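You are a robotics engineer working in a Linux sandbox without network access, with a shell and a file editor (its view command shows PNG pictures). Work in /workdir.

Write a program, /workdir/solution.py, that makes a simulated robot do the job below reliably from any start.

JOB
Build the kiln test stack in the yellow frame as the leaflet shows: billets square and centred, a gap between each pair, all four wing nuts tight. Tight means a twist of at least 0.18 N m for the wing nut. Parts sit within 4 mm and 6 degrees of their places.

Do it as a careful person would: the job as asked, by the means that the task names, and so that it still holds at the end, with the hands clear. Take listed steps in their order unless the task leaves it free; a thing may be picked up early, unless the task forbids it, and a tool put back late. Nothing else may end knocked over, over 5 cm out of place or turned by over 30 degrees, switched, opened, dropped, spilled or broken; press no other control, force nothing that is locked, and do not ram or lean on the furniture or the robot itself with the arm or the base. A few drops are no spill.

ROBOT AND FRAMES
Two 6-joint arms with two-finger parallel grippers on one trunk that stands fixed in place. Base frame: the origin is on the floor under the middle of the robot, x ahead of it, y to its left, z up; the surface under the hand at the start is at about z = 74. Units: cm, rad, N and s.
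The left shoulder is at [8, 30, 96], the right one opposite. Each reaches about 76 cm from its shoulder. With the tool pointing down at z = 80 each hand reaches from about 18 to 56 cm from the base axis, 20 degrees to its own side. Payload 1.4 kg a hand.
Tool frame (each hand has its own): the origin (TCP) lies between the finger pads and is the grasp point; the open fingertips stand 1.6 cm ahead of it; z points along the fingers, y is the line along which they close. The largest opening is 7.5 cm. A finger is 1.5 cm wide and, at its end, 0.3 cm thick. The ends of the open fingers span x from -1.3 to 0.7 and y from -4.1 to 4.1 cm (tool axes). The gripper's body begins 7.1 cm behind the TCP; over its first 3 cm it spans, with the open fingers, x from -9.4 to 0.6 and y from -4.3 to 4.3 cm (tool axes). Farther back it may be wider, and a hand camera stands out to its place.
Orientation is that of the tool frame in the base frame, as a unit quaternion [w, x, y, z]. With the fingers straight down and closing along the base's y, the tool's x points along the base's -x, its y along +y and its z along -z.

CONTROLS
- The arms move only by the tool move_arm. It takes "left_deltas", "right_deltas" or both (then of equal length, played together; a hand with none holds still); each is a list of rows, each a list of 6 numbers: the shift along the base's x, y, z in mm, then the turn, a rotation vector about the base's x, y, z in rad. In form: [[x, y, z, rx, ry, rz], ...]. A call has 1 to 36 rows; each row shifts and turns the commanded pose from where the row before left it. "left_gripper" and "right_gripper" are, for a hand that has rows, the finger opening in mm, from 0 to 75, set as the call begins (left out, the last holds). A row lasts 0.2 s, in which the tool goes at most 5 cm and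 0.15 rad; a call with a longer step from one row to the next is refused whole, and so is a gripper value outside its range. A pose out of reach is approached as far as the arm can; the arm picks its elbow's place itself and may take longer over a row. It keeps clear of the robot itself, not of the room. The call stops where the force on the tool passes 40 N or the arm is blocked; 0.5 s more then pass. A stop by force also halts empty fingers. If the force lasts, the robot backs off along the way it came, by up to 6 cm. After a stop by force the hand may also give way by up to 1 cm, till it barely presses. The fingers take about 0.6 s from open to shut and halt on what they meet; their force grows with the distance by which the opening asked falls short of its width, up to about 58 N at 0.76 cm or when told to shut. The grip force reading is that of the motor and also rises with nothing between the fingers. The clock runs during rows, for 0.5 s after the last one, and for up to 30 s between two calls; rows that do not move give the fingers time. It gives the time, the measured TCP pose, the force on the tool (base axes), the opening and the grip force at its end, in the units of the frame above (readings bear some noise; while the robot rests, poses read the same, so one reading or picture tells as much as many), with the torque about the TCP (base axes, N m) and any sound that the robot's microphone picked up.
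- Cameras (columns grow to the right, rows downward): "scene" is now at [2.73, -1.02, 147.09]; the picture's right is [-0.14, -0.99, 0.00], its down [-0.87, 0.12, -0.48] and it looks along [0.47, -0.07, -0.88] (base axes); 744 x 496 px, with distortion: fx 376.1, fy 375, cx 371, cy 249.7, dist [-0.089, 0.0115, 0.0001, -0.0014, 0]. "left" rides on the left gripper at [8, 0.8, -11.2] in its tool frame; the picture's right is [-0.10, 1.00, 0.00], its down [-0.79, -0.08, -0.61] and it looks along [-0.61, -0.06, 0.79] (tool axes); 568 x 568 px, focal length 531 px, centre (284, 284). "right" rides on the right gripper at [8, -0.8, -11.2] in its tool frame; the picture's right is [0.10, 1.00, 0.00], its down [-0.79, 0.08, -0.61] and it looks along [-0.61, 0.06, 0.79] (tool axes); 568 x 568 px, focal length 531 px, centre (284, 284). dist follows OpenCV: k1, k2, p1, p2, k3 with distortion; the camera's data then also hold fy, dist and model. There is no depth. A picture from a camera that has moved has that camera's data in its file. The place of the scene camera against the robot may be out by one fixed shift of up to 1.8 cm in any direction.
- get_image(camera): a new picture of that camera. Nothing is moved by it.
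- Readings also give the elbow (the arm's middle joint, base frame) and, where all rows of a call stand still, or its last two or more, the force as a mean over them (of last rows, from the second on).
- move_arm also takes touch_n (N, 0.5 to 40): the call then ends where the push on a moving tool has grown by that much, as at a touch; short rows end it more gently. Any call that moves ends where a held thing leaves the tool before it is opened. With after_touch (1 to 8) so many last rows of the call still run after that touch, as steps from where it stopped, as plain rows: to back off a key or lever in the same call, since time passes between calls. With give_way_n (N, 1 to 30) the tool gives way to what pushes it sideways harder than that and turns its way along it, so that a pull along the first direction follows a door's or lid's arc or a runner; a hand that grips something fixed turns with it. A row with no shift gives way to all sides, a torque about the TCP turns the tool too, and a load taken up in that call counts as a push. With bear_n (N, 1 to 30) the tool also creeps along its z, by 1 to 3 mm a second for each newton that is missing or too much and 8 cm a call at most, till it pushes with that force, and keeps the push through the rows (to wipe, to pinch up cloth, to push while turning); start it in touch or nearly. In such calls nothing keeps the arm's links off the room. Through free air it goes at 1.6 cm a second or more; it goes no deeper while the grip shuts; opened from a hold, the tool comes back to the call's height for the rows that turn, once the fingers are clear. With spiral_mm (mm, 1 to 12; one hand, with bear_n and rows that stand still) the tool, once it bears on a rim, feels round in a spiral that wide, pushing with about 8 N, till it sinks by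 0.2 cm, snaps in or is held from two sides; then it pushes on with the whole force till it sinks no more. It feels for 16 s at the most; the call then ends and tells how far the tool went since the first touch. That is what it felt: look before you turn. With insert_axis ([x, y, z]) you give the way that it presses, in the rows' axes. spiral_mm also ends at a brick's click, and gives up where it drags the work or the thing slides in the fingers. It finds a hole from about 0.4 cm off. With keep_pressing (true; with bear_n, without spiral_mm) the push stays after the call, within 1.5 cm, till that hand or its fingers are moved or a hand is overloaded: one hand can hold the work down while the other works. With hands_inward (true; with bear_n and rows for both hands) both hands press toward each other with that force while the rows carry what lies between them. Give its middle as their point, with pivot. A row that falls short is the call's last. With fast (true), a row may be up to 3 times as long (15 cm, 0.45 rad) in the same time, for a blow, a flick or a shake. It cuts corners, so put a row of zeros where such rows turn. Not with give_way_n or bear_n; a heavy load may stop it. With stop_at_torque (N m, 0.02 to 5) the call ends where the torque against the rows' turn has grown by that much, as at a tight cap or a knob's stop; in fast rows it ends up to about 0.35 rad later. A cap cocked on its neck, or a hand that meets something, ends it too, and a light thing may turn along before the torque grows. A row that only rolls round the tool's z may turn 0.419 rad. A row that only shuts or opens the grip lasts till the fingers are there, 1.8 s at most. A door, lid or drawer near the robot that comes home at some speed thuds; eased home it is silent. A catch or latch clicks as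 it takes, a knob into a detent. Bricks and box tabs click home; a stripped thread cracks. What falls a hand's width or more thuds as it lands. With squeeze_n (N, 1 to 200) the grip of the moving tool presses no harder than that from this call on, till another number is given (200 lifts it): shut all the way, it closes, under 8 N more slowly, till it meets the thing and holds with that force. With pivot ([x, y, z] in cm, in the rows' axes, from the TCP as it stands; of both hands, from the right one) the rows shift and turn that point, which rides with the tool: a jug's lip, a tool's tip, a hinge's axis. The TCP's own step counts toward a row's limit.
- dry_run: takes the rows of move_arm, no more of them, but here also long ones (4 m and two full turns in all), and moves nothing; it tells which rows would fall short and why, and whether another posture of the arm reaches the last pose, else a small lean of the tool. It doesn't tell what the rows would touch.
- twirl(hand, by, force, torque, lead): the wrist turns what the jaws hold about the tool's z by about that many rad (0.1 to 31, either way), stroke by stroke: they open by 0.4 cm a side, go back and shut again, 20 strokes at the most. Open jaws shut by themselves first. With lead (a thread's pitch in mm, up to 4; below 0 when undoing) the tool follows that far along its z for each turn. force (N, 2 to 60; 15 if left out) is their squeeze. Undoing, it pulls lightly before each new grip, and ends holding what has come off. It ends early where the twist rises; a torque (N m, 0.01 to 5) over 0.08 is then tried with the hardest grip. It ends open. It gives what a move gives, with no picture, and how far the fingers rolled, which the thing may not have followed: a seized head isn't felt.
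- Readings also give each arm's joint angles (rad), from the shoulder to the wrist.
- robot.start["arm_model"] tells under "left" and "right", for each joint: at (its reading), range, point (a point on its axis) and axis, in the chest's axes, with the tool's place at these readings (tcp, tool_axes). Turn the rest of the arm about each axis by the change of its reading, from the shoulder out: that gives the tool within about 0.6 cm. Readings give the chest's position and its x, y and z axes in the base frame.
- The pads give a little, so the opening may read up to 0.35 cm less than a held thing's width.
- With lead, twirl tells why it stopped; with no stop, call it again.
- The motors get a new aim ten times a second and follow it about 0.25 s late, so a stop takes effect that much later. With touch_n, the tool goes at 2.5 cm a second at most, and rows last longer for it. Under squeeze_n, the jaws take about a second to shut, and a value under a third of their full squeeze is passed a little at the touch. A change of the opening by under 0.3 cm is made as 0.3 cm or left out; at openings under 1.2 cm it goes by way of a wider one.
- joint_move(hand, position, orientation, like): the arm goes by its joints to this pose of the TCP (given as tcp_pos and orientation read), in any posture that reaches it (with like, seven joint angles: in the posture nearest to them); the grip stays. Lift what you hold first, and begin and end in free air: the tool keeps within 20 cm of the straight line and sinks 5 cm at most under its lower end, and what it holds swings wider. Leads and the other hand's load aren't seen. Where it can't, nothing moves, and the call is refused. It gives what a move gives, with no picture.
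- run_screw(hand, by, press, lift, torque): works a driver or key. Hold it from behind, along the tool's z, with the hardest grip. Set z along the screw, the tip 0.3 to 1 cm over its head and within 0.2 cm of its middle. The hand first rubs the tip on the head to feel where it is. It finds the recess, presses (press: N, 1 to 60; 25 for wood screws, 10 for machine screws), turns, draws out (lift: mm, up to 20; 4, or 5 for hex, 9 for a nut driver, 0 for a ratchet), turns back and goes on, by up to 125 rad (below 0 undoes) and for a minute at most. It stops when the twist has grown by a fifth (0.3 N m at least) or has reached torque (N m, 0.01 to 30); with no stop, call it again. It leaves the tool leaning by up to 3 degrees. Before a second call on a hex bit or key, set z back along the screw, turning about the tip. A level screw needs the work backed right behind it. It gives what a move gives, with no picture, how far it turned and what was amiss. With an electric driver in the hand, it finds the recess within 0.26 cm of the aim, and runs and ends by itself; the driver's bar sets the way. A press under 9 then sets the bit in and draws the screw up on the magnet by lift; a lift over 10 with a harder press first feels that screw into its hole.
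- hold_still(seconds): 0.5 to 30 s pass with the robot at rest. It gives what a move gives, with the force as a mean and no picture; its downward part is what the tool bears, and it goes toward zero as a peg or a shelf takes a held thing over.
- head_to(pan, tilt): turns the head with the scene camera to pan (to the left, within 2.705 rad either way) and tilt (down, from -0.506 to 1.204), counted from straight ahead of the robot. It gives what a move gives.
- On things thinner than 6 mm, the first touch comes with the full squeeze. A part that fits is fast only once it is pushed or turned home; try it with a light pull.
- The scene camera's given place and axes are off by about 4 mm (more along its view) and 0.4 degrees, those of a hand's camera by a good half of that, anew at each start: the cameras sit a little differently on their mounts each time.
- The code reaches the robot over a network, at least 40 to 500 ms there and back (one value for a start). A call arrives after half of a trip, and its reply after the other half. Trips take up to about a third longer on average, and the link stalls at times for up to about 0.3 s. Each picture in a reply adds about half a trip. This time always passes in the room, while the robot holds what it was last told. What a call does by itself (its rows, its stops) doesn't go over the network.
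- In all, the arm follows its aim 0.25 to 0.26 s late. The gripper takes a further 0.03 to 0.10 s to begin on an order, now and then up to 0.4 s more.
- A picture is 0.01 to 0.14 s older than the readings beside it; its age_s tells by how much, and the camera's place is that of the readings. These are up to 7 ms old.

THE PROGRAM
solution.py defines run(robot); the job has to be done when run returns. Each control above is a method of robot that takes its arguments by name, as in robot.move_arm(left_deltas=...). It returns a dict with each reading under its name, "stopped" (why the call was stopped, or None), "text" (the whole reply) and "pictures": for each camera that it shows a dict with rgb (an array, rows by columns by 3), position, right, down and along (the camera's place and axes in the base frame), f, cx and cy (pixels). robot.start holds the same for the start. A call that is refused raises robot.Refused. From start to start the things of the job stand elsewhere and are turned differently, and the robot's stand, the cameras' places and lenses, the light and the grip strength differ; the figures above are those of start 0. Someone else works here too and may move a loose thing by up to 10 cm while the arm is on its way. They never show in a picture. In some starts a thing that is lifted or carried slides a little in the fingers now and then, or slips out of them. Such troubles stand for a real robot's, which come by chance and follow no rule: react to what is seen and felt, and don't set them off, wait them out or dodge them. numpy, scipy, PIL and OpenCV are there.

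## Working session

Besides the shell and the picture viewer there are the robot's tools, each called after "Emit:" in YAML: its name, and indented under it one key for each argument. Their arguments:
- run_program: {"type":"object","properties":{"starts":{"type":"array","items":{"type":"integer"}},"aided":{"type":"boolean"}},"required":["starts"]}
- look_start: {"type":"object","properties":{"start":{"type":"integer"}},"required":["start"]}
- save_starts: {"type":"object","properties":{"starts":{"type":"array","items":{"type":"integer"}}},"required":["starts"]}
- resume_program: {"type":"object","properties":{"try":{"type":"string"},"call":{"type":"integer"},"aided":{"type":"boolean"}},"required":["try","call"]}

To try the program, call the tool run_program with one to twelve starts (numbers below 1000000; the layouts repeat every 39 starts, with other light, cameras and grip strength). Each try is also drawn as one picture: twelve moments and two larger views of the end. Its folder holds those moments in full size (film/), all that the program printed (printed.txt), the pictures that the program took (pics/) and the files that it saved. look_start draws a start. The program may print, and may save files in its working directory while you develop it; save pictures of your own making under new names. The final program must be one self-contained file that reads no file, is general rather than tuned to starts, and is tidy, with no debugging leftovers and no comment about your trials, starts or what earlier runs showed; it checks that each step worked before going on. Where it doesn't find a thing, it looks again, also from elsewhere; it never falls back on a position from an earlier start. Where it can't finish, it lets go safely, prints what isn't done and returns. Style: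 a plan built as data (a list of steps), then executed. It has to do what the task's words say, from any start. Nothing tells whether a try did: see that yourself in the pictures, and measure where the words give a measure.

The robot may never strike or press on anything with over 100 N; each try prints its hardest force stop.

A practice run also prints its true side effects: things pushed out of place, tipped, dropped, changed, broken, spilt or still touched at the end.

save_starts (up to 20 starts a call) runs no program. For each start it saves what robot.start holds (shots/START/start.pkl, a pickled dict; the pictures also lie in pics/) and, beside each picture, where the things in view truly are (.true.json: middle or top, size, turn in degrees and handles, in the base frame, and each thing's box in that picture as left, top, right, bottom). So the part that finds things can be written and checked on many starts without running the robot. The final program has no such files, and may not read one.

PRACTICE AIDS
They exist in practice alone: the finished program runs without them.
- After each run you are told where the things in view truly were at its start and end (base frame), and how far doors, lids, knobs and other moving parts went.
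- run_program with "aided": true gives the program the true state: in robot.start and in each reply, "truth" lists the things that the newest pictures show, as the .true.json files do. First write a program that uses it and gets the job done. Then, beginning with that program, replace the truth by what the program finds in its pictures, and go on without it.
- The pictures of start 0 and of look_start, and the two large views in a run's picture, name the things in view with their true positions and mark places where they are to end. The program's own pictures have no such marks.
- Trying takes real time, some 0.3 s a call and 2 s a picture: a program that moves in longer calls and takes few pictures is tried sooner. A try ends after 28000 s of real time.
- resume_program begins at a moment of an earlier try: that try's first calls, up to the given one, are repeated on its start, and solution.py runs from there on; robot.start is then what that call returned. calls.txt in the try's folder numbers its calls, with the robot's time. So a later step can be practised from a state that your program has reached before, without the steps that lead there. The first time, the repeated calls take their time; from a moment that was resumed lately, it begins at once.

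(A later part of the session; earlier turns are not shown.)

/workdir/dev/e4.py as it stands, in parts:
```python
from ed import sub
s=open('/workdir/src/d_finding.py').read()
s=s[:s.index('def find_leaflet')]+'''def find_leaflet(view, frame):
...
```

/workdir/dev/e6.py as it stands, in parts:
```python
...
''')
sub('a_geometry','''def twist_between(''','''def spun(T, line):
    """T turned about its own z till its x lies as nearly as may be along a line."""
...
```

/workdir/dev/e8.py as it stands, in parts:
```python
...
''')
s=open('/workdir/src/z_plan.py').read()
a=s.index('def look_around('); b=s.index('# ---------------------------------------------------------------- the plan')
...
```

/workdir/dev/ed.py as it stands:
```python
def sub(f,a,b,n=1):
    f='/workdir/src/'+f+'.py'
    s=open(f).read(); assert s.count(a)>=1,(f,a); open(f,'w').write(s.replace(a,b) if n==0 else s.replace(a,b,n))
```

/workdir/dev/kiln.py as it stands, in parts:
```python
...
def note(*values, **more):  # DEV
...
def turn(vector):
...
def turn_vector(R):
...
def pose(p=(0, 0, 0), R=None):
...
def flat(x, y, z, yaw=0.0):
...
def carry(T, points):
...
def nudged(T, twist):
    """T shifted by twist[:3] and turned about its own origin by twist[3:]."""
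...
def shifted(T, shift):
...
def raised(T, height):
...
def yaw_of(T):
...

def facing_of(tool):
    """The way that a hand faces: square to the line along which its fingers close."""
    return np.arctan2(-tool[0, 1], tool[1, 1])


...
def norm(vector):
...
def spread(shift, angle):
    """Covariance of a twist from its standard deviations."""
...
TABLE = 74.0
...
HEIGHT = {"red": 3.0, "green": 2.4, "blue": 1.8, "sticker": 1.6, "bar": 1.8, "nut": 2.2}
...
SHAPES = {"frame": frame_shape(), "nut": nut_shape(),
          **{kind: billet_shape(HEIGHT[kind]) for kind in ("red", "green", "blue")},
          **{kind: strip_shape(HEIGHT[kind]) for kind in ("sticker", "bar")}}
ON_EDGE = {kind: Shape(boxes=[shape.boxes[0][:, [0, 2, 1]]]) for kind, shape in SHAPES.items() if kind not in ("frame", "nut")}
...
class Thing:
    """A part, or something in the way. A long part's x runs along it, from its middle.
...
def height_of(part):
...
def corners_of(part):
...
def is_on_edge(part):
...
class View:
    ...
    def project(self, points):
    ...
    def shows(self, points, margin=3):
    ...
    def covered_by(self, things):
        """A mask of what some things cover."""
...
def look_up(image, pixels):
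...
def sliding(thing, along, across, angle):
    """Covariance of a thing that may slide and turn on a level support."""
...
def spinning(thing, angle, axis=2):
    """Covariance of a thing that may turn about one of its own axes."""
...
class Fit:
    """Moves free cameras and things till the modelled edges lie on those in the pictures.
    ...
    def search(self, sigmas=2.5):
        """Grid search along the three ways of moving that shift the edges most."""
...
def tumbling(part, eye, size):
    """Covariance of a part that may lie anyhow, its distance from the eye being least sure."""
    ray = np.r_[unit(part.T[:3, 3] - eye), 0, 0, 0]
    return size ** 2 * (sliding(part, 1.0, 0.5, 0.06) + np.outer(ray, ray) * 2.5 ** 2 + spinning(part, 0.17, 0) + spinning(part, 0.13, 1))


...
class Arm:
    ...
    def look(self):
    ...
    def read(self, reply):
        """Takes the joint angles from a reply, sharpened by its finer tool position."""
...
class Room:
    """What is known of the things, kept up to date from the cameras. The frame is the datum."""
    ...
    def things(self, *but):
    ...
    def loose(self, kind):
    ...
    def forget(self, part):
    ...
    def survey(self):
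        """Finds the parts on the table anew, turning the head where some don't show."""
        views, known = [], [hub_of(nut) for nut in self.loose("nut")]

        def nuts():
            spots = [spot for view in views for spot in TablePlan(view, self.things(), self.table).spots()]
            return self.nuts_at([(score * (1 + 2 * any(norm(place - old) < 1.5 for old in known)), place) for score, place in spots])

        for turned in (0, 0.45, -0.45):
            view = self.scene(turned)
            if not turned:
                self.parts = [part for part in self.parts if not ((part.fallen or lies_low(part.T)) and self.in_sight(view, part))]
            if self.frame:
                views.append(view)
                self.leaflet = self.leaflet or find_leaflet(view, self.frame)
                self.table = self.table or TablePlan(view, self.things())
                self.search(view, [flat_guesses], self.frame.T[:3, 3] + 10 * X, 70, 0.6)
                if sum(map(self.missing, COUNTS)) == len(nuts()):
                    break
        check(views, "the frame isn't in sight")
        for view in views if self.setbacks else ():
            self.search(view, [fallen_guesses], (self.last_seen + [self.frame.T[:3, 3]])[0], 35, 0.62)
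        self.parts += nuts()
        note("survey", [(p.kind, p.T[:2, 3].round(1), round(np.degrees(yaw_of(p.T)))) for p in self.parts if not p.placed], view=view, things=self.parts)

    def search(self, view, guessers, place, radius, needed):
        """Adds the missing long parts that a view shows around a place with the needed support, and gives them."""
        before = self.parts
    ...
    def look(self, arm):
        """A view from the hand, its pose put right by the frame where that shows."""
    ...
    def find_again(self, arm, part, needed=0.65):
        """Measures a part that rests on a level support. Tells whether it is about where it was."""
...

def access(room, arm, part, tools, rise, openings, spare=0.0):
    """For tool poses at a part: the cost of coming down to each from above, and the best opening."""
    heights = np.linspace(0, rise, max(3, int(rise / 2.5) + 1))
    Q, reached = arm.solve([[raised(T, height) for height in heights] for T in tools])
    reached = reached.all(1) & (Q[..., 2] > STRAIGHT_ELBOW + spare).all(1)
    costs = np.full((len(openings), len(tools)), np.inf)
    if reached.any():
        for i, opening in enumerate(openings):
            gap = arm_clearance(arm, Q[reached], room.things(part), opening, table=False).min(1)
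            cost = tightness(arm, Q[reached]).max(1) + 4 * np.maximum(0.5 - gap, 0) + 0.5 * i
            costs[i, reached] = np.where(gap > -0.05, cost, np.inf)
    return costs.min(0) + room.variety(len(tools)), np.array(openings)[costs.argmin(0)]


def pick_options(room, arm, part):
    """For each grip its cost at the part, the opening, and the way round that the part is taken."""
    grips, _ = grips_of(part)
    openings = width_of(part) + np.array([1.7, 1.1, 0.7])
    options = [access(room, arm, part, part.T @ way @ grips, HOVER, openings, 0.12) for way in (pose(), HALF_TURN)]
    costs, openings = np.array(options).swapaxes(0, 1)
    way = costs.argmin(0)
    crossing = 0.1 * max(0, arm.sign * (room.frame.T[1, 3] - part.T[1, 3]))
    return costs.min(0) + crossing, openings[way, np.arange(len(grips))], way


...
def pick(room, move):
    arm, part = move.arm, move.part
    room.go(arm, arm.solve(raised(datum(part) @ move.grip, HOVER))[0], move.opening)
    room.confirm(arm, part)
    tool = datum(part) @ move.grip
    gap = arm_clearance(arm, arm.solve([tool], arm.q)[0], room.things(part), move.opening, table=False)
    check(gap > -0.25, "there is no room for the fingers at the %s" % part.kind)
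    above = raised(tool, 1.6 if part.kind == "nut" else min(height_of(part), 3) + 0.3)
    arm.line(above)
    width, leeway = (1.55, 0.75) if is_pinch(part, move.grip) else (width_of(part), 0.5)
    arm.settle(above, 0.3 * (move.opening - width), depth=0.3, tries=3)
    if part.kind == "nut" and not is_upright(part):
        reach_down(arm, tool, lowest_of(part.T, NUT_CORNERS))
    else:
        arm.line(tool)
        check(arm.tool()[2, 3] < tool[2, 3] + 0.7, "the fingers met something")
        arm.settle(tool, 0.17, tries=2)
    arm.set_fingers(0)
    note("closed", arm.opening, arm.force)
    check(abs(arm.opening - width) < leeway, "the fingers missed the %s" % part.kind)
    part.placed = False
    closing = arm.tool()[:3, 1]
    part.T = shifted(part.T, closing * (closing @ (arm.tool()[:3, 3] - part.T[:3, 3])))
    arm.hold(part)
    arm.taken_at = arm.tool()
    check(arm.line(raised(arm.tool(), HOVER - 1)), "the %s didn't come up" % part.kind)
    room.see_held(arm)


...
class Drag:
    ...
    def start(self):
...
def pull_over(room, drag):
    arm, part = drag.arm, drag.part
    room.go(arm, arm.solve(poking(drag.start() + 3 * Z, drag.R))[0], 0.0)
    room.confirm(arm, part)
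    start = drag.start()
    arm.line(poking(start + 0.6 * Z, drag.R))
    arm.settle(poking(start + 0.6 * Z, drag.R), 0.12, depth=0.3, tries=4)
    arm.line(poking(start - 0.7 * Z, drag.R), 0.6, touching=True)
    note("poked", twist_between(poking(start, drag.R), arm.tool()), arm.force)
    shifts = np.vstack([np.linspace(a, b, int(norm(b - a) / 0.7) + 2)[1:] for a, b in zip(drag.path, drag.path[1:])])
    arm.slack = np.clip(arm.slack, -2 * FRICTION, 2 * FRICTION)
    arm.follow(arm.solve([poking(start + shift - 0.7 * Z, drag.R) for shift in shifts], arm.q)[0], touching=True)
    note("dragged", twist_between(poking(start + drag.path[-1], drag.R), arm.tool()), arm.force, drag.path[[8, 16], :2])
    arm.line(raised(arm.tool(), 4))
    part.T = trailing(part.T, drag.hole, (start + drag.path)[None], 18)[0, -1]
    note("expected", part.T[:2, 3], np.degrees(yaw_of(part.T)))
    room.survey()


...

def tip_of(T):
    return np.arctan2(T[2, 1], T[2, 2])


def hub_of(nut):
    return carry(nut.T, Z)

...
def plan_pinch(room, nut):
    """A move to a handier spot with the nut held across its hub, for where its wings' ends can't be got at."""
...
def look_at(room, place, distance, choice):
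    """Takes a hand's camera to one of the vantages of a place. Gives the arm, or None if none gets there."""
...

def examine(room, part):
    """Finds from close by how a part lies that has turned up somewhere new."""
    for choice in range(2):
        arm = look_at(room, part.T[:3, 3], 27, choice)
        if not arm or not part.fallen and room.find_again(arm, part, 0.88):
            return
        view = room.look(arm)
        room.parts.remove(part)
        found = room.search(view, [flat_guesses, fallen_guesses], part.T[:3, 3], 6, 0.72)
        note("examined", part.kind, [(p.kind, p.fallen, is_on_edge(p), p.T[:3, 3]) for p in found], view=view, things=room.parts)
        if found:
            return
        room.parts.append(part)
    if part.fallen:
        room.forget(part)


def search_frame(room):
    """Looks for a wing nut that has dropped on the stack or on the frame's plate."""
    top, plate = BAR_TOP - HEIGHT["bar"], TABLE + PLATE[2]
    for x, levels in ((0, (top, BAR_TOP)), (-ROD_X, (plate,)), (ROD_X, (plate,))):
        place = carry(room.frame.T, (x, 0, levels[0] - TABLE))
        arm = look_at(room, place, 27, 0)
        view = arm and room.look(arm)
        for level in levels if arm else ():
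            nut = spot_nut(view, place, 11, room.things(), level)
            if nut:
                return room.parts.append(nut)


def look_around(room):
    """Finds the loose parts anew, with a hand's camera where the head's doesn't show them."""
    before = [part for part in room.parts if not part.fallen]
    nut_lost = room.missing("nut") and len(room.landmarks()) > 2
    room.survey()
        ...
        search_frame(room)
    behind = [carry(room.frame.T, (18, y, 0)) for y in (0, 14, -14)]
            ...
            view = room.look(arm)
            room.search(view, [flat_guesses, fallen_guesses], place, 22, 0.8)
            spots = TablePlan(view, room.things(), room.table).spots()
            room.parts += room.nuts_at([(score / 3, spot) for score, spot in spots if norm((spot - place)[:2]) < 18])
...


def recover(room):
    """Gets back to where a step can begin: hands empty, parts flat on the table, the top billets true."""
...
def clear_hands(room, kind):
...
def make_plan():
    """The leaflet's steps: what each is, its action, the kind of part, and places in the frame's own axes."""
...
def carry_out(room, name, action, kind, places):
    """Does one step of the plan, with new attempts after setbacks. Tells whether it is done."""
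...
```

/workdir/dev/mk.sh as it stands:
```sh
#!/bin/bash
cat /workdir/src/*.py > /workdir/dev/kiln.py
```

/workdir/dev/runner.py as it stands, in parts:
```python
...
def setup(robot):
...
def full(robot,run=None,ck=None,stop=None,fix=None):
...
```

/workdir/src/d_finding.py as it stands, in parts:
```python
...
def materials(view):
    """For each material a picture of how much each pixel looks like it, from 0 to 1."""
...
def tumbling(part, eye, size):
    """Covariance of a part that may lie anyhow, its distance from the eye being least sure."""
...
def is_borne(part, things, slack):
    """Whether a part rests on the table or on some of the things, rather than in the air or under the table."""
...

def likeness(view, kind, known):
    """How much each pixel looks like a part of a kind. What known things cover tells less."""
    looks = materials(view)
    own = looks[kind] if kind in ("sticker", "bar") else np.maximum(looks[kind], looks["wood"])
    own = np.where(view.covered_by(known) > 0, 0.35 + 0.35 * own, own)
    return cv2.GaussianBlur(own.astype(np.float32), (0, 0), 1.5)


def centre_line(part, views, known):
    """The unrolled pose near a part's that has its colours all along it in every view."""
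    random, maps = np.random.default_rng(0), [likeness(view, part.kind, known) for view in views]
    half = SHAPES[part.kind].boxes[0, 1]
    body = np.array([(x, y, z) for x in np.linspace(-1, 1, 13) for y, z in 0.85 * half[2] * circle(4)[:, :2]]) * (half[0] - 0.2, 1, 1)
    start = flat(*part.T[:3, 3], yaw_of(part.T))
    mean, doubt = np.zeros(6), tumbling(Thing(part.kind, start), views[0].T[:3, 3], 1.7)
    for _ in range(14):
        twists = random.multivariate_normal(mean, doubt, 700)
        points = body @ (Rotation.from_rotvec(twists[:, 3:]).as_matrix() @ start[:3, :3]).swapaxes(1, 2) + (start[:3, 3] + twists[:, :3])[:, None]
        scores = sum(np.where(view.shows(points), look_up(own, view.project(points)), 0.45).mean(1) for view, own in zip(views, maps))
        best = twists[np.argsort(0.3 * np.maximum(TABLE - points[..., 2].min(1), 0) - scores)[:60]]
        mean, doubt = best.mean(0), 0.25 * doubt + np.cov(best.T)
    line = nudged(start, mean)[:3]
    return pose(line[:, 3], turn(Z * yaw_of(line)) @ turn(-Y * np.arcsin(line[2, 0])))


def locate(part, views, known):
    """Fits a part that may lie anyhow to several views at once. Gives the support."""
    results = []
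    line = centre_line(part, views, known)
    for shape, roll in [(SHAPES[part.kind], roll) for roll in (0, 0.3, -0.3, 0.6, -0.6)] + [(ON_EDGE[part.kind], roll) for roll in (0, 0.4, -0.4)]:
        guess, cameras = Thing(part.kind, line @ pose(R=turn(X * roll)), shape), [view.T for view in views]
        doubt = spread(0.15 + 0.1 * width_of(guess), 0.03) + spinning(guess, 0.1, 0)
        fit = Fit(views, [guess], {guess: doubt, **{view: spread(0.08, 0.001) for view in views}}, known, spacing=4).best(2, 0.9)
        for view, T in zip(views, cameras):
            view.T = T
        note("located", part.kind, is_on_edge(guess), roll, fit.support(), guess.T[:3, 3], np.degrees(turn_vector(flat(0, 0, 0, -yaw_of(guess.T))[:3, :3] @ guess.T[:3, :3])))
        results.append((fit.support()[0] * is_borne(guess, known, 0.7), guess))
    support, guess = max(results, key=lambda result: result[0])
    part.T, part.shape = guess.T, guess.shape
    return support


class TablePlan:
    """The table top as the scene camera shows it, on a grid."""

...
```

View /workdir/dev/m.png

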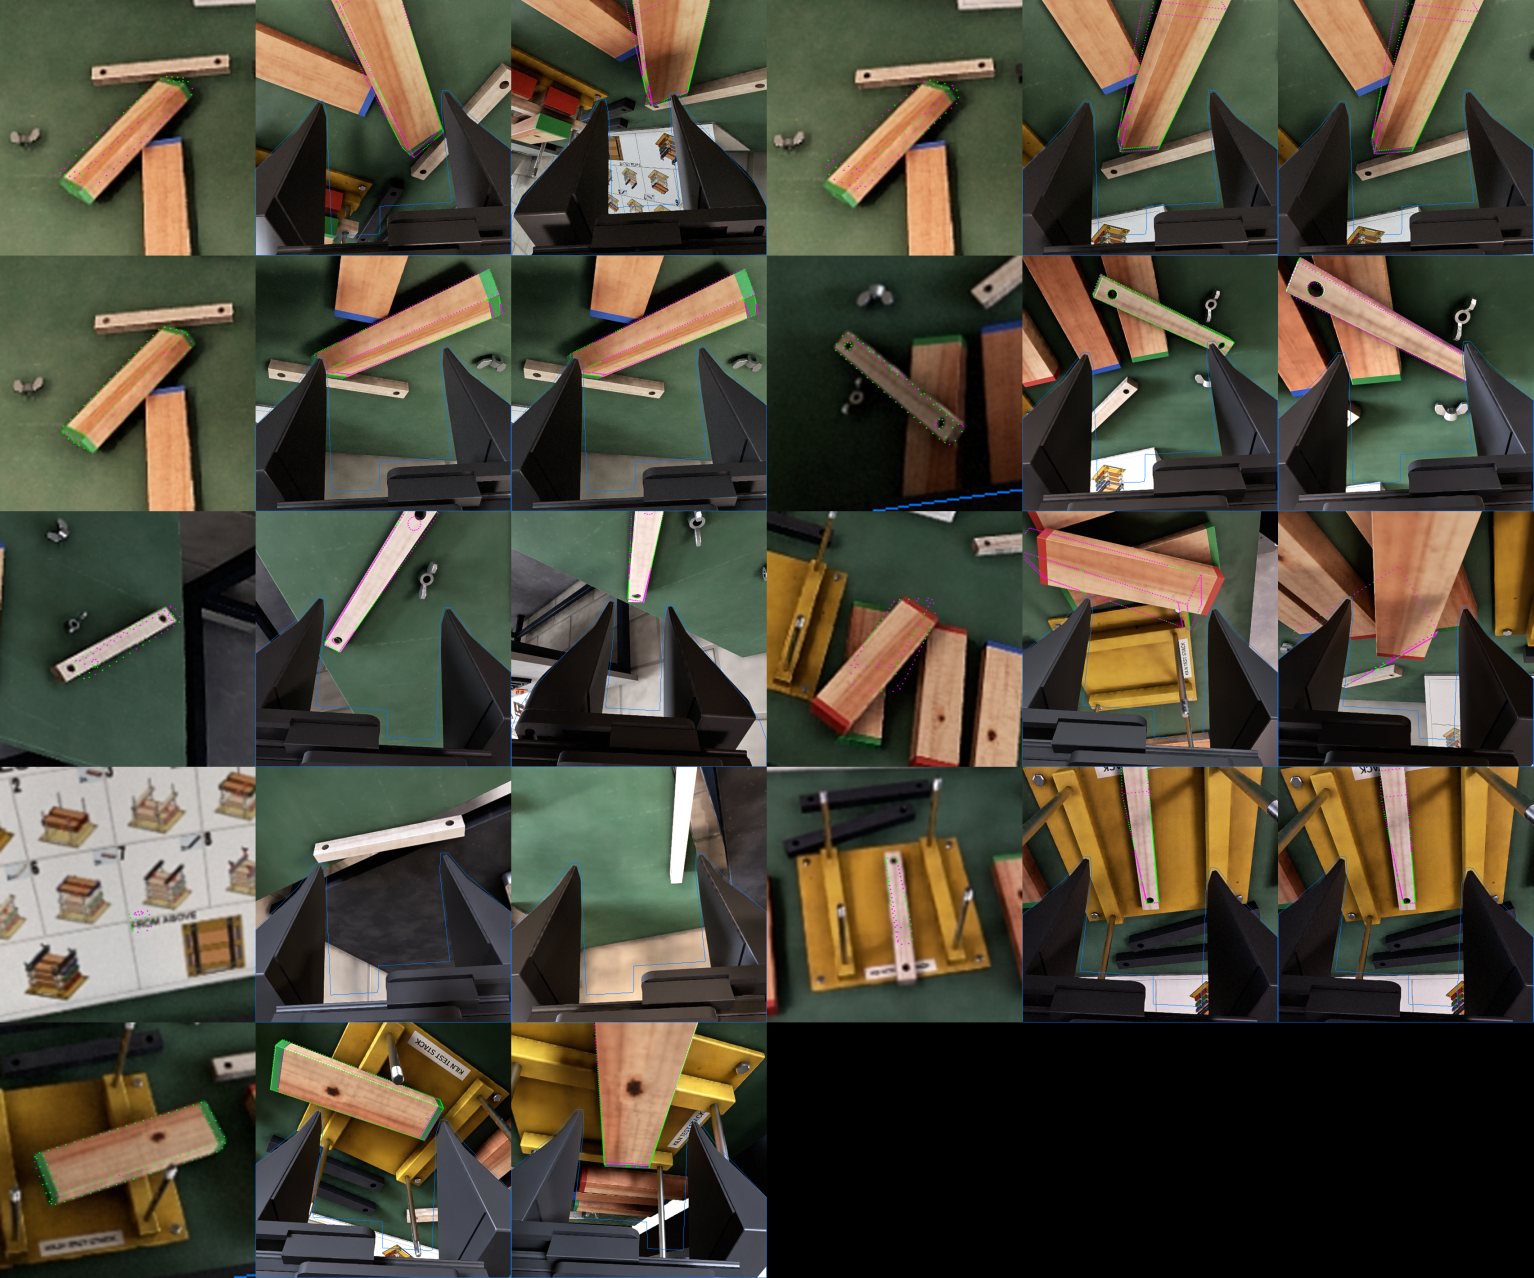

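```bash
cd /workdir/dev; cat > e14.py <<'E'
s=open('/workdir/src/d_finding.py').read()
a=s.index('def likeness('); b=s.index('class TablePlan:')
s=s[:a]+'''def likeness(view, kind, known):
    """How much each pixel looks like a part of a kind, from -1 to 1. What known things cover tells less."""
    looks = materials(view)
    own = looks[kind] if kind in ("sticker", "bar") else np.maximum(looks[kind], looks["wood"])
    own = np.where(view.covered_by(known) > 0, 0.6 * own - 0.6, 2 * own - 1)
    return cv2.GaussianBlur(own.astype(np.float32), (0, 0), 1.0)


def skin(half):
    """Points spread over the faces of a box, and for each the normal times its share of the area."""
    lines = [(np.arange(count) + 0.5) / count * 2 - 1 for count in (16, 4, 3)]
    points, normals = [], []
    for axis, side in itertools.product(range(3), (-1, 1)):
        face = list(itertools.product(*lines[:axis], [side], *lines[axis + 1:]))
        points += face
        normals += [side * np.eye(3)[axis] * half.prod() / half[axis] / len(face)] * len(face)
    return np.array(points) * half, np.array(normals)


def cover_colours(part, views, known):
    """Moves a part till its silhouettes cover as much of its colours, and as little else, as they can."""
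    random, maps = np.random.default_rng(0), [likeness(view, part.kind, known) for view in views]
    body, normals = skin(part.shape.boxes[0, 1])
    mean, doubt = np.zeros(6), tumbling(part, views[0].T[:3, 3], 1.4)
    for _ in range(16):
        twists = random.multivariate_normal(mean, doubt, 300)
        turns = (Rotation.from_rotvec(twists[:, 3:]).as_matrix() @ part.T[:3, :3]).swapaxes(1, 2)
        points = body @ turns + (part.T[:3, 3] + twists[:, :3])[:, None]
        scores = -20 * np.maximum(TABLE - points[..., 2].min(1), 0)
        for view, own in zip(views, maps):
            rays = points - view.T[:3, 3]
            areas = np.abs((normals @ turns * rays).sum(2)) / np.linalg.norm(rays, axis=2) ** 3 * norm(part.T[:3, 3] - view.T[:3, 3]) ** 2
            scores += (areas * view.shows(points) * look_up(own, view.project(points))).sum(1)
        best = twists[np.argsort(-scores)[:30]]
        mean, doubt = best.mean(0), 0.3 * doubt + np.cov(best.T)
    part.T = nudged(part.T, mean)


def locate(part, views, known):
    """Fits a part that may lie anyhow to several views at once. Gives the support."""
    results = []
    for shape, roll in [(SHAPES[part.kind], roll) for roll in (0, 0.45, -0.45)] + [(ON_EDGE[part.kind], 0)]:
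        guess, cameras = Thing(part.kind, flat(*part.T[:3, 3], yaw_of(part.T)) @ pose(R=turn(X * roll)), shape), [view.T for view in views]
        cover_colours(guess, views, known)
        note("covered", guess.T[:3, 3], np.degrees(turn_vector(flat(0, 0, 0, -yaw_of(guess.T))[:3, :3] @ guess.T[:3, :3])))
        doubt = spread(0.45, 0.035) + spinning(guess, 0.1, 0)
        fit = Fit(views, [guess], {guess: doubt, **{view: spread(0.08, 0.001) for view in views}}, known, spacing=4).best(4, 0.9)
        for view, T in zip(views, cameras):
            view.T = T
        note("located", part.kind, is_on_edge(guess), roll, fit.support(), guess.T[:3, 3], np.degrees(turn_vector(flat(0, 0, 0, -yaw_of(guess.T))[:3, :3] @ guess.T[:3, :3])))
        results.append((fit.support()[0] * is_borne(guess, known, 0.7), guess))
    support, guess = max(results, key=lambda result: result[0])
    part.T, part.shape = guess.T, guess.shape
    return support


'''+s[b:]
open('/workdir/src/d_finding.py','w').write(s)
E
python e14.py; bash mk.sh; python lo.py 0,1,2,3,4,5,7,8 v
```

```text
covered [46.70 15.72 76.42] [-28.76 1.36 0.35]
located green False 0 (0.59 439) [47.20 15.49 76.43] [-25.91 0.15 0.04]
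covered [46.55 15.54 76.88] [19.42 1.08 -0.18]
located green False 0.45 (0.97 721) [47.05 15.62 76.30] [27.14 0.16 -0.04]
covered [46.67 15.75 76.41] [-28.61 1.38 0.35]
located green False -0.45 (0.60 446) [47.09 15.58 76.50] [-27.47 0.08 0.02]
covered [46.68 15.81 76.53] [59.56 1.25 -0.72]
located green True 0 (0.64 431) [47.08 15.59 76.47] [63.25 0.10 -0.06]
0 040_start202 green 0.97 False [47.05 15.62 76.3 ] [27.14  0.16 -0.04] 4.0s
scene (0.93 314)
covered [46.65 15.52 76.85] [-32.11 2.86 0.82]
located green False 0 (0.59 435) [47.21 15.58 75.93] [-27.90 -0.04 -0.01]
covered [46.86 15.64 76.49] [20.99 3.27 -0.61]
located green False 0.45 (0.99 755) [46.97 15.68 76.30] [26.84 0.16 -0.04]
covered [46.63 15.53 76.86] [-33.05 3.23 0.96]
located green False -0.45 (0.56 516) [46.76 15.80 76.81] [-18.46 -0.11 -0.02]
covered [46.61 15.46 77.31] [57.97 2.86 -1.58]
located green True 0 (0.63 440) [46.94 15.83 75.96] [62.60 -0.07 0.04]
1 040_start202 green 0.99 False [46.97 15.68 76.3 ] [26.84  0.16 -0.04] 4.3s
scene (0.93 315)
covered [46.40 15.39 76.98] [21.73 1.31 -0.25]
located green False 0 (0.93 450) [46.97 15.61 76.36] [26.51 -0.21 0.05]
covered [46.38 15.38 77.01] [21.75 1.40 -0.27]
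located green False 0.45 (0.93 450) [46.97 15.61 76.37] [26.51 -0.21 0.05]
covered [46.74 15.60 76.30] [-37.74 0.25 0.09]
located green False -0.45 (0.62 298) [47.09 15.70 76.75] [-36.66 -0.64 -0.21]
covered [46.42 15.37 76.78] [53.50 1.31 -0.66]
located green True 0 (0.66 284) [46.90 15.59 77.06] [53.33 0.92 -0.46]
2 040_start202 green 0.93 False [46.97 15.61 76.36] [26.51 -0.21  0.05] 2.5s
scene (0.88 554)
covered [30.16 27.46 76.92] [-7.19 10.88 0.69]
located sticker False 0 (0.98 737) [30.15 27.71 77.03] [-9.58 11.44 0.96]
covered [30.18 27.41 76.78] [12.80 8.45 -0.95]
located sticker False 0.45 (0.97 728) [30.16 27.71 77.02] [-9.53 11.36 0.95]
covered [30.16 27.48 76.92] [-7.61 10.67 0.71]
located sticker False -0.45 (0.98 736) [30.15 27.71 77.03] [-9.58 11.43 0.96]
covered [30.51 27.81 76.79] [6.61 9.45 -0.55]
located sticker True 0 (0.67 456) [30.12 27.82 77.18] [7.81 10.93 -0.75]
3 037_start61 sticker 0.98 False [30.15 27.71 77.03] [-9.58 11.44  0.96] 3.2s
scene (0.95 453)
covered [41.23 -44.06 75.15] [12.82 0.34 -0.04]
located sticker False 0 (0.91 573) [41.18 -44.05 75.23] [2.02 1.90 -0.03]
covered [41.43 -44.26 75.07] [11.59 0.05 -0.01]
located sticker False 0.45 (0.92 600) [41.11 -44.02 75.47] [0.41 0.67 -0.00]
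covered [41.33 -44.16 75.14] [11.51 0.28 -0.03]
located sticker False -0.45 (0.92 604) [41.10 -44.02 75.48] [0.36 0.64 -0.00]
covered [40.93 -43.73 75.46] [121.21 -0.08 0.15]
located sticker True 0 (0.62 334) [41.31 -43.82 73.97] [128.02 0.30 -0.62]
4 038_start60 sticker 0.92 False [ 41.11 -44.02  75.47] [ 0.41  0.67 -0.  ] 3.0s
scene (0.95 457)
fit right (frame) 0.78 450 1.31 [-0.01 -0.03 0.02 | 0.1 -0.0 -0.0]
fit right (frame) 0.89 177 1.52 [-0.01 0.04 -0.03 | -0.0 0.1 0.0]
covered [40.15 -7.55 78.47] [15.04 2.14 -0.28]
located red False 0 (0.96 769) [40.33 -7.65 78.19] [4.12 2.14 -0.08]
covered [40.17 -7.56 78.42] [14.55 1.87 -0.24]
located red False 0.45 (0.96 770) [40.33 -7.65 78.18] [4.12 2.14 -0.08]
covered [40.20 -7.58 78.43] [12.40 1.89 -0.21]
located red False -0.45 (0.96 769) [40.34 -7.65 78.19] [4.11 2.13 -0.08]
covered [40.25 -7.56 78.22] [42.66 -0.94 0.37]
located red True 0 (0.51 483) [40.42 -7.77 78.34] [45.18 1.96 -0.82]
5 037_start60 red 0.96 False [40.33 -7.65 78.18] [ 4.12  2.14 -0.08] 3.4s
scene (0.90 477)
fit right (frame) 0.86 626 9.12 [0.15 -0.03 -0.03 | -0.1 -0.1 0.0]
fit right (frame) 0.88 658 2.63 [0.04 -0.03 0.02 | -0.1 -0.0 -0.0]
covered [45.11 -11.69 76.27] [6.52 -7.81 0.45]
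located sticker False 0 (1.00 482) [45.50 -11.65 75.77] [1.26 -1.46 0.02]
covered [44.80 -11.66 76.56] [6.66 -9.81 0.57]
located sticker False 0.45 (0.99 569) [45.50 -11.66 75.80] [1.90 -1.67 0.03]
covered [45.41 -11.72 76.05] [6.01 -6.34 0.33]
located sticker False -0.45 (0.99 569) [45.52 -11.67 75.72] [1.80 -1.21 0.02]
covered [43.92 -11.39 78.13] [5.98 -18.56 0.98]
located sticker True 0 (0.69 418) [44.47 -11.55 79.11] [6.93 -21.10 1.29]
7 037_start62 sticker 1.0 False [ 45.5  -11.65  75.77] [ 1.26 -1.46  0.02] 2.9s
scene (0.85 530)
fit right (frame) 0.80 707 2.47 [0.06 0.00 0.02 | 0.1 -0.0 -0.0]
fit right (frame) 0.55 412 5.02 [0.01 -0.11 -0.02 | -0.1 0.1 -0.0]
covered [33.25 -20.87 77.29] [-0.49 11.19 0.05]
located green False 0 (0.35 242) [33.24 -21.19 77.31] [2.61 11.07 -0.25]
covered [33.21 -20.83 77.41] [-0.76 10.19 0.07]
located green False 0.45 (0.36 280) [33.24 -21.28 77.47] [2.27 6.74 -0.13]
covered [32.71 -20.38 78.42] [-53.19 9.30 4.67]
located green False -0.45 (0.39 345) [32.80 -20.60 78.74] [-37.88 4.24 1.45]
covered [32.62 -20.14 78.53] [39.01 9.72 -3.45]
located green True 0 (0.40 390) [32.92 -20.78 78.32] [51.13 1.59 -0.76]
8 037_start61 green 0.4 True [ 32.92 -20.78  78.32] [51.13  1.59 -0.76] 4.4s
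```

```bash
cd /workdir/dev; python - <<'E'
from ed import sub
sub('d_finding','''    own = np.where(view.covered_by(known) > 0, 0.6 * own - 0.6, 2 * own - 1)
''','''    own = np.where(view.covered_by([thing for thing in known if thing.kind != "frame"]) > 0, own - 0.7, 2 * own - 1)
''')
E
bash mk.sh; python lo.py 0,1,2,3,4,5,7,8
```

```text
0 040_start202 green 0.98 False [47.05 15.62 76.3 ] [27.14  0.16 -0.04] 3.4s
1 040_start202 green 0.99 False [46.98 15.68 76.3 ] [26.84  0.14 -0.03] 3.2s
2 040_start202 green 0.93 False [46.97 15.61 76.36] [26.51 -0.21  0.05] 1.9s
3 037_start61 sticker 0.98 False [30.15 27.71 77.04] [-9.58 11.43  0.96] 2.6s
4 038_start60 sticker 0.92 False [ 41.11 -44.02  75.47] [ 0.41  0.67 -0.  ] 2.6s
5 037_start60 red 0.97 False [40.34 -7.66 78.19] [ 4.12  2.1  -0.08] 3.1s
7 037_start62 sticker 0.99 False [ 45.19 -11.56  76.22] [-1.54 -1.85 -0.02] 3.5s
8 037_start61 green 0.6 False [ 32.64 -18.47  77.74] [ 5.72 -0.22  0.01] 3.8s
```

```bash
cd /workdir/dev; python - <<'E'
from ed import sub
sub('d_finding','doubt = spread(0.45, 0.035) + spinning(guess, 0.1, 0)','doubt = spread(0.4, 0.035) + sliding(guess, 0.8, 0, 0) + spinning(guess, 0.1, 0)')
sub('d_finding','known, spacing=4).best(4, 0.9)','known, spacing=4).best(7, 0.9)')
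E
bash mk.sh; python lo.py 0,1,2,3,4,5,7; python lo.py 8 v
```

```text
0 040_start202 green 0.98 False [47.05 15.61 76.3 ] [27.14  0.15 -0.04] 4.5s
1 040_start202 green 0.99 False [46.98 15.68 76.3 ] [26.84  0.14 -0.03] 4.3s
2 040_start202 green 0.93 False [46.97 15.6  76.37] [26.52 -0.22  0.05] 2.5s
3 037_start61 sticker 0.98 False [30.15 27.71 77.04] [-9.58 11.42  0.96] 3.1s
4 038_start60 sticker 0.92 False [ 41.1  -44.01  75.48] [ 0.39  0.67 -0.  ] 3.1s
5 037_start60 red 0.96 False [40.34 -7.66 78.2 ] [ 4.13  2.09 -0.08] 4.2s
7 037_start62 sticker 0.95 False [ 45.31 -11.62  76.16] [ 2.3  -2.26  0.05] 5.0s
covered [32.50 -18.90 78.53] [5.02 -0.69 0.03]
located green False 0 (0.97 756) [32.49 -17.58 77.75] [1.44 -0.42 0.01]
covered [32.37 -18.72 78.90] [12.02 0.33 -0.04]
located green False 0.45 (0.54 439) [32.28 -18.23 78.82] [17.10 0.05 -0.01]
covered [32.40 -18.85 78.68] [10.36 0.25 -0.02]
located green False -0.45 (0.71 558) [32.39 -17.59 77.96] [12.17 -0.43 0.05]
covered [32.31 -18.94 78.84] [46.87 -0.45 0.20]
located green True 0 (0.60 511) [32.33 -17.75 78.28] [54.56 -0.22 0.12]
8 037_start61 green 0.97 False [ 32.49 -17.58  77.75] [ 1.44 -0.42  0.01] 5.7s
```

```bash
cd /workdir/dev; cat > e15.py <<'E'
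from ed import sub
sub('d_finding','''    """Fits a part that may lie anyhow to several views at once. Gives the support."""''','''    """Fits a part that may lie anyhow to several views at once. Gives the support and the part as found."""''')
sub('d_finding','''        note("covered", guess.T[:3, 3], np.degrees(turn_vector(flat(0, 0, 0, -yaw_of(guess.T))[:3, :3] @ guess.T[:3, :3])))
''','')
sub('d_finding','''    support, guess = max(results, key=lambda result: result[0])
    part.T, part.shape = guess.T, guess.shape
    return support
''','''    support, guess = max(results, key=lambda result: result[0])
    quarters = round(tip_of(guess.T) / (np.pi / 2))
    on_edge = is_on_edge(guess) != bool(quarters % 2)
    found = Thing(part.kind, guess.T @ pose(R=turn(-X * quarters * np.pi / 2)), ON_EDGE[part.kind] if on_edge else None)
    found.fallen = on_edge or np.abs(carry(found.T, corners_of(found))[::2, 2] - TABLE).max() > 0.45
    if not found.fallen:
        found.T = flat(*found.T[:2, 3], TABLE + HEIGHT[part.kind] / 2, yaw_of(found.T))
    return support, found
''')
sub('j_nuts','''def tip_of(T):
    return np.arctan2(T[2, 1], T[2, 2])


''','')
sub('a_geometry','''def facing_of(''','''def tip_of(T):
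    """How far a thing is tipped about its own x."""
    return np.arctan2(T[2, 1], T[2, 2])


def facing_of(''')
sub('d_finding','spinning(part, 0.17, 0) + spinning(part, 0.13, 1))','spinning(part, 0.24, 0) + spinning(part, 0.13, 1))')
sub('g_scene','''turning the head where some don't show."""''','''turning the head where some don't show. Gives the views."""''')
sub('g_scene','''view=view, things=self.parts)

''','''view=view, things=self.parts)
        return views

''')
s=open('/workdir/src/z_plan.py').read()
a=s.index('def examine('); b=s.index('def search_frame(')
s=s[:a]+'''def examine(room, part, views):
    """Finds out how a part lies that has turned up somewhere new, adding views from close by to the given ones."""
    for choice in range(2):
        arm = look_at(room, part.T[:3, 3], 33, choice)
        if not arm or not part.fallen and room.find_again(arm, part, 0.88):
            return
        views = [*views, room.look(arm)]
        support, found = locate(part, views, room.things(part))
        note("examined", part.kind, support, found.fallen, is_on_edge(found), found.T[:3, 3], np.degrees(tip_of(found.T)), view=views[-1], things=[found])
        if support > (0.87, 0.74)[choice]:
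            room.parts[room.parts.index(part)] = found
            return
    if part.fallen:
        room.forget(part)


'''+s[b:]
s=s.replace('''    room.survey()
    if nut_lost''','''    views = room.survey()
    if nut_lost''')
s=s.replace('''            examine(room, part)
''','''            examine(room, part, views)
''')
s=s.replace('''            room.search(view, [flat_guesses, fallen_guesses], place, 22, 0.8)
''','''            for part in room.search(view, [flat_guesses, fallen_guesses], place, 22, 0.68):
                examine(room, part, [view, *views])
''')
open('/workdir/src/z_plan.py','w').write(s)
sub('h_parts','def access(room, arm, part, tools, rise, openings, spare=0.0):','def access(room, arm, part, tools, rise, openings, spare=0.0, table=False):')
sub('h_parts','room.things(part), opening, table=False).min(1)','room.things(part), opening, table=table).min(1)')
sub('h_parts','HOVER, openings, 0.12) for way','HOVER, openings, 0.12, part.fallen) for way')
sub('h_parts','''    above = raised(tool, 1.6 if part.kind == "nut" else min(height_of(part), 3) + 0.3)
''','''    above = shifted(tool, 1.6 * Z if part.kind == "nut" else (min(height_of(part), 3) + 0.3) * part.T[:3, 2])
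''')
E
python e15.py; bash mk.sh; python -c "
import kiln as K,numpy as np
print(K.corners_of(K.Thing('red',K.pose()))[::2])"; grep -n "CHECKPOINT 21\|CHECKPOINT 19" ../runs/040_start203/notes.txt; grep -n "CHECKPOINT 24" ../runs/040_start201/notes.txt; sed -n 1,3p ../runs/040_start202/calls.txt; sed -n 168,172p ../runs/040_start202/calls.txt | cut -c1-150
```

```text
[[-10.   -2.6  -1.5]
 [-10.    2.6  -1.5]
 [ 10.   -2.6  -1.5]
 [ 10.    2.6  -1.5]]
528:567 CHECKPOINT 19 call 567 t 1279.70
702:789 CHECKPOINT 21 call 789 t 1768.00
815:871 CHECKPOINT 24 call 871 t 1812.30
1 4.7 s move_arm
2 9.6 s move_arm
3 9.8 s get_image
168 372.3 s get_image
169 375.3 s move_arm
170 376.3 s move_arm
171 378.6 s move_arm
172 385.7 s move_arm
```

```bash
cd /workdir; grep -n "CHECKPOINT 15" runs/040_start20[46]/notes.txt; cat > solution.py <<'E'
import os
for k in ('OMP_NUM_THREADS','OPENBLAS_NUM_THREADS','MKL_NUM_THREADS'): os.environ[k]='1'
import sys; sys.path.insert(0,'/workdir/dev')
import kiln as K, runner as R, numpy as np, cv2, traceback, time, re
from kiln import *
def run(robot):
    n=int(re.search(r'start(\d+)',os.getcwd()).group(1))
    if n==202:
        def fix(room):
            arm=room.arms[0]; arm.read(robot.start); arm.slack=np.zeros(6); room.forget(room.loose('green')[0])
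            for room.setbacks in (1,2):
                try: recover(room); break
                except Trouble as t: print(t)
        return R.full(robot,'040_start202',6,9,fix)
    cv2.setNumThreads(1); robot=R.setup(robot); room=Room(robot); plan=make_plan(); carry_out(room,*plan[0])
    try:
        far=max(room.loose('nut'),key=lambda nut:min(norm((nut.T[:3,3]-a.points[0])[:2]) for a in room.arms))
        for nut in room.loose('nut'):
            if nut is not far: nut.placed=True
        if n%39!=8:
            K.plan_nut0=K.plan_nut; cnt=[0]
            def forced(room,nut,goal):
                cnt[0]+=1
                return K.plan_pinch(room,nut) if cnt[0]<3 else K.plan_nut0(room,nut,goal)
            K.plan_nut=forced
        print(carry_out(room,*plan[22])); clear_hands(room,None)
    except Exception: print(traceback.format_exc()[-700:])
E
```

```text
runs/040_start204/notes.txt:379:335 CHECKPOINT 15 call 335 t 614.20
runs/040_start206/notes.txt:423:384 CHECKPOINT 15 call 384 t 776.50
```

Emit:
resume_program:
  try: "040_start202"
  call: 169

```text
start 202: the program ran to its end; ended at 494 s after 58 calls; force stops 0; side effects: none; picture: runs/041_start202/film.png
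truly, at the start (base frame, cm): red-ended billet middle [35.4, 2.7, 75.5], turned 2.0 degrees; red-ended billet middle [39.2, -41.6, 75.5], turned -4.0 degrees; drilled sticker middle [52.7, 12.5, 74.8], turned 1.0 degrees; drilled sticker middle [54.2, -45.4, 74.8], turned 1.0 degrees; green-ended billet middle [39.1, -32.6, 75.2], turned -4.0 degrees; green-ended billet middle [37.6, 20.6, 75.2], turned 5.0 degrees; drilled sticker middle [59.0, 11.8, 74.8], turned 178.0 degrees; drilled sticker middle [70.9, -51.0, 74.8], turned 20.0 degrees; blue-ended billet middle [36.9, 12.0, 74.9], turned 1.0 degrees; blue-ended billet middle [40.2, -50.6, 74.9], turned 0.0 degrees; clamp bar middle [57.7, -11.1, 74.9], turned 4.0 degrees; clamp bar middle [63.2, -21.2, 74.9], turned -2.0 degrees; wing nut middle [28.6, 32.3, 74.8], turned -163.0 degrees; wing nut middle [50.5, 30.7, 74.8], turned 90.0 degrees; wing nut middle [37.2, -61.4, 74.8], turned 98.0 degrees
truly, at the end (base frame, cm): red-ended billet middle [39.5, -14.9, 78.1], turned -90.0 degrees; red-ended billet middle [46.7, -15.1, 78.1], turned 90.0 degrees; drilled sticker middle [43.0, -22.0, 80.4], turned 90.0 degrees; drilled sticker middle [43.1, -8.0, 80.4], turned 89.0 degrees; green-ended billet middle [46.6, -14.9, 82.4], turned 90.0 degrees; green-ended billet middle [39.3, -14.9, 82.4], turned -90.0 degrees; drilled sticker middle [59.0, 11.8, 74.8], turned 178.0 degrees; drilled sticker middle [70.9, -51.0, 74.8], turned 20.0 degrees; blue-ended billet middle [36.8, 11.9, 74.9], turned 0.0 degrees; blue-ended billet middle [40.2, -50.6, 74.9], turned 0.0 degrees; clamp bar middle [57.7, -11.1, 74.9], turned 4.0 degrees; clamp bar middle [63.2, -21.2, 74.9], turned -2.0 degrees; wing nut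 middle [28.6, 32.3, 74.8], turned -163.0 degrees; wing nut middle [50.5, 30.7, 74.8], turned 90.0 degrees; wing nut middle [37.2, -61.4, 74.8], turned 98.0 degrees; wing nut middle [50.3, -59.6, 75.1], turned -24.0 degrees
done
cpu 18 s, mem 304 MB
```

Emit:
run_program:
  starts: [203,14,15]

```text
start 203: the program ran to its end; ended at 516 s after 193 calls; force stops 0; side effects: none; picture: runs/042_start203/film.png
truly, at the start (base frame, cm): red-ended billet middle [39.5, -2.7, 75.5], turned -5.0 degrees; red-ended billet middle [37.3, -45.9, 75.5], turned 179.0 degrees; drilled sticker middle [41.0, 33.4, 74.8], turned -79.0 degrees; drilled sticker middle [69.7, -54.2, 74.8], turned 70.0 degrees; green-ended billet middle [37.7, -38.3, 75.2], turned -1.0 degrees; green-ended billet middle [35.3, 16.8, 75.2], turned 0.0 degrees; drilled sticker middle [60.5, 15.2, 74.8], turned -169.0 degrees; drilled sticker middle [53.8, -46.0, 74.8], turned -165.0 degrees; blue-ended billet middle [40.4, 8.5, 74.9], turned 0.0 degrees; blue-ended billet middle [36.2, -54.2, 74.9], turned -4.0 degrees; clamp bar middle [57.9, -12.8, 74.9], turned -174.0 degrees; clamp bar middle [64.1, -19.5, 74.9], turned 7.0 degrees; wing nut middle [37.1, 25.2, 75.1], turned -37.0 degrees; wing nut middle [51.5, 15.2, 75.1], turned 5.0 degrees; wing nut middle [34.1, -66.1, 74.8], turned 90.0 degrees; wing nut middle [54.9, -64.1, 75.1], turned -34.0 degrees
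truly, at the end (base frame, cm): red-ended billet middle [39.5, -2.7, 75.5], turned -5.0 degrees; red-ended billet middle [37.3, -45.9, 75.5], turned 179.0 degrees; drilled sticker middle [41.0, 33.4, 74.8], turned -79.0 degrees; drilled sticker middle [69.7, -54.2, 74.8], turned 70.0 degrees; green-ended billet middle [37.7, -38.3, 75.2], turned -1.0 degrees; green-ended billet middle [35.3, 16.8, 75.2], turned 0.0 degrees; drilled sticker middle [60.5, 15.2, 74.8], turned -169.0 degrees; drilled sticker middle [53.8, -46.0, 74.8], turned -165.0 degrees; blue-ended billet middle [40.4, 8.5, 74.9], turned 0.0 degrees; blue-ended billet middle [36.2, -54.2, 74.9], turned -4.0 degrees; clamp bar middle [57.9, -12.8, 74.9], turned -174.0 degrees; clamp bar middle [64.1, -19.5, 74.9], turned 7.0 degrees; wing nut middle [37.1, 25.2, 75.1], turned -37.0 degrees; wing nut middle [51.5, 15.2, 75.1], turned 5.0 degrees; wing nut middle [28.7, -67.9, 74.8], turned -80.0 degrees; wing nut middle [54.9, -64.1, 75.1], turned -34.0 degrees
set on a wing nut: the nut isn't where it was
set on a wing nut: the fingers met something
set on a wing nut: the fingers met something
set on a wing nut: the fingers met something
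set on a wing nut: the nut isn't where it was
set on a wing nut: the nut slipped out of the fingers
set on a wing nut: the fingers met something
False

start 14: the program ran to its end; ended at 177 s after 83 calls; force stops 0; side effects: none; picture: runs/042_start14/film.png
truly, at the start (base frame, cm): red-ended billet middle [36.9, 8.5, 75.5], turned 1.0 degrees; red-ended billet middle [38.8, -36.3, 75.5], turned 4.0 degrees; drilled sticker middle [55.9, 17.5, 74.8], turned 3.0 degrees; drilled sticker middle [54.3, -41.7, 74.8], turned 14.0 degrees; green-ended billet middle [37.1, -27.4, 75.2], turned -9.0 degrees; green-ended billet middle [35.4, 25.1, 75.2], turned -8.0 degrees; drilled sticker middle [69.1, 27.3, 74.8], turned -27.0 degrees; drilled sticker middle [62.4, -39.5, 74.8], turned 9.0 degrees; blue-ended billet middle [35.3, 16.5, 74.9], turned 2.0 degrees; blue-ended billet middle [36.8, -46.4, 74.9], turned -3.0 degrees; clamp bar middle [56.7, -9.3, 74.9], turned 2.0 degrees; clamp bar middle [61.6, -9.2, 74.9], turned 179.0 degrees; wing nut middle [41.2, 39.2, 74.8], turned -95.0 degrees; wing nut middle [48.4, 34.4, 75.1], turned 17.0 degrees; wing nut middle [50.5, -58.1, 74.8], turned -61.0 degrees; wing nut middle [33.0, -54.6, 75.1], turned -20.0 degrees
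truly, at the end (base frame, cm): red-ended billet middle [36.9, 8.5, 75.5], turned 1.0 degrees; red-ended billet middle [38.8, -36.3, 75.5], turned 4.0 degrees; drilled sticker middle [55.9, 17.5, 74.8], turned 3.0 degrees; drilled sticker middle [54.3, -41.7, 74.8], turned 14.0 degrees; green-ended billet middle [37.1, -27.4, 75.2], turned -9.0 degrees; green-ended billet middle [35.4, 25.1, 75.2], turned -8.0 degrees; drilled sticker middle [69.1, 27.3, 74.8], turned -27.0 degrees; drilled sticker middle [62.4, -39.5, 74.8], turned 9.0 degrees; blue-ended billet middle [35.3, 16.5, 74.9], turned 2.0 degrees; blue-ended billet middle [36.8, -46.4, 74.9], turned -3.0 degrees; clamp bar middle [56.7, -9.3, 74.9], turned 2.0 degrees; clamp bar middle [61.6, -9.2, 74.9], turned 179.0 degrees; wing nut middle [41.2, 39.2, 74.8], turned -95.0 degrees; wing nut middle [48.4, 34.4, 75.1], turned 17.0 degrees; wing nut middle [50.9, -58.9, 74.8], turned -39.0 degrees; wing nut middle [34.8, -17.0, 90.6], turned 136.0 degrees
set on a wing nut: the nut doesn't show in the fingers
True

start 15: the program ran to its end; ended at 379 s after 148 calls; force stops 0; side effects: none; picture: runs/042_start15/film.png
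truly, at the start (base frame, cm): red-ended billet middle [40.5, 2.7, 75.5], turned 4.0 degrees; red-ended billet middle [40.1, -42.4, 75.5], turned -1.0 degrees; drilled sticker middle [58.2, 14.0, 74.8], turned -7.0 degrees; drilled sticker middle [58.0, -41.0, 74.8], turned -1.0 degrees; green-ended billet middle [42.7, -34.0, 75.2], turned -4.0 degrees; green-ended billet middle [41.5, 20.3, 75.2], turned 10.0 degrees; drilled sticker middle [67.0, 13.4, 74.8], turned 5.0 degrees; drilled sticker middle [65.5, -36.7, 74.8], turned -167.0 degrees; blue-ended billet middle [43.7, 11.3, 74.9], turned 2.0 degrees; blue-ended billet middle [40.6, -50.1, 74.9], turned 1.0 degrees; clamp bar middle [64.6, -11.2, 74.9], turned 166.0 degrees; clamp bar middle [77.9, 16.3, 74.9], turned 163.0 degrees; wing nut middle [41.3, 31.1, 74.8], turned 169.0 degrees; wing nut middle [54.4, 28.7, 75.1], turned -33.0 degrees; wing nut middle [40.8, -58.9, 74.8], turned -171.0 degrees; wing nut middle [53.8, -51.3, 74.8], turned 92.0 degrees
truly, at the end (base frame, cm): red-ended billet middle [40.5, 2.7, 75.5], turned 4.0 degrees; red-ended billet middle [40.1, -42.4, 75.5], turned -1.0 degrees; drilled sticker middle [58.2, 14.0, 74.8], turned -7.0 degrees; drilled sticker middle [58.1, -41.0, 74.8], turned 0.0 degrees; green-ended billet middle [42.7, -34.0, 75.2], turned -4.0 degrees; green-ended billet middle [41.5, 20.3, 75.2], turned 10.0 degrees; drilled sticker middle [67.0, 13.4, 74.8], turned 5.0 degrees; drilled sticker middle [65.5, -36.7, 74.8], turned -167.0 degrees; blue-ended billet middle [43.7, 11.3, 74.9], turned 2.0 degrees; blue-ended billet middle [40.5, -50.0, 74.9], turned 1.0 degrees; clamp bar middle [64.6, -11.2, 74.9], turned 166.0 degrees; clamp bar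 middle [77.9, 16.3, 74.9], turned 163.0 degrees; wing nut middle [41.3, 31.1, 74.8], turned 169.0 degrees; wing nut middle [54.4, 28.7, 75.1], turned -33.0 degrees; wing nut middle [39.8, -22.0, 90.6], turned 82.0 degrees; wing nut middle [55.8, -52.7, 74.8], turned 67.0 degrees
set on a wing nut: the nut doesn't show in the fingers
set on a wing nut: the nut doesn't show in the fingers
set on a wing nut: the nut doesn't show in the fingers
True
```

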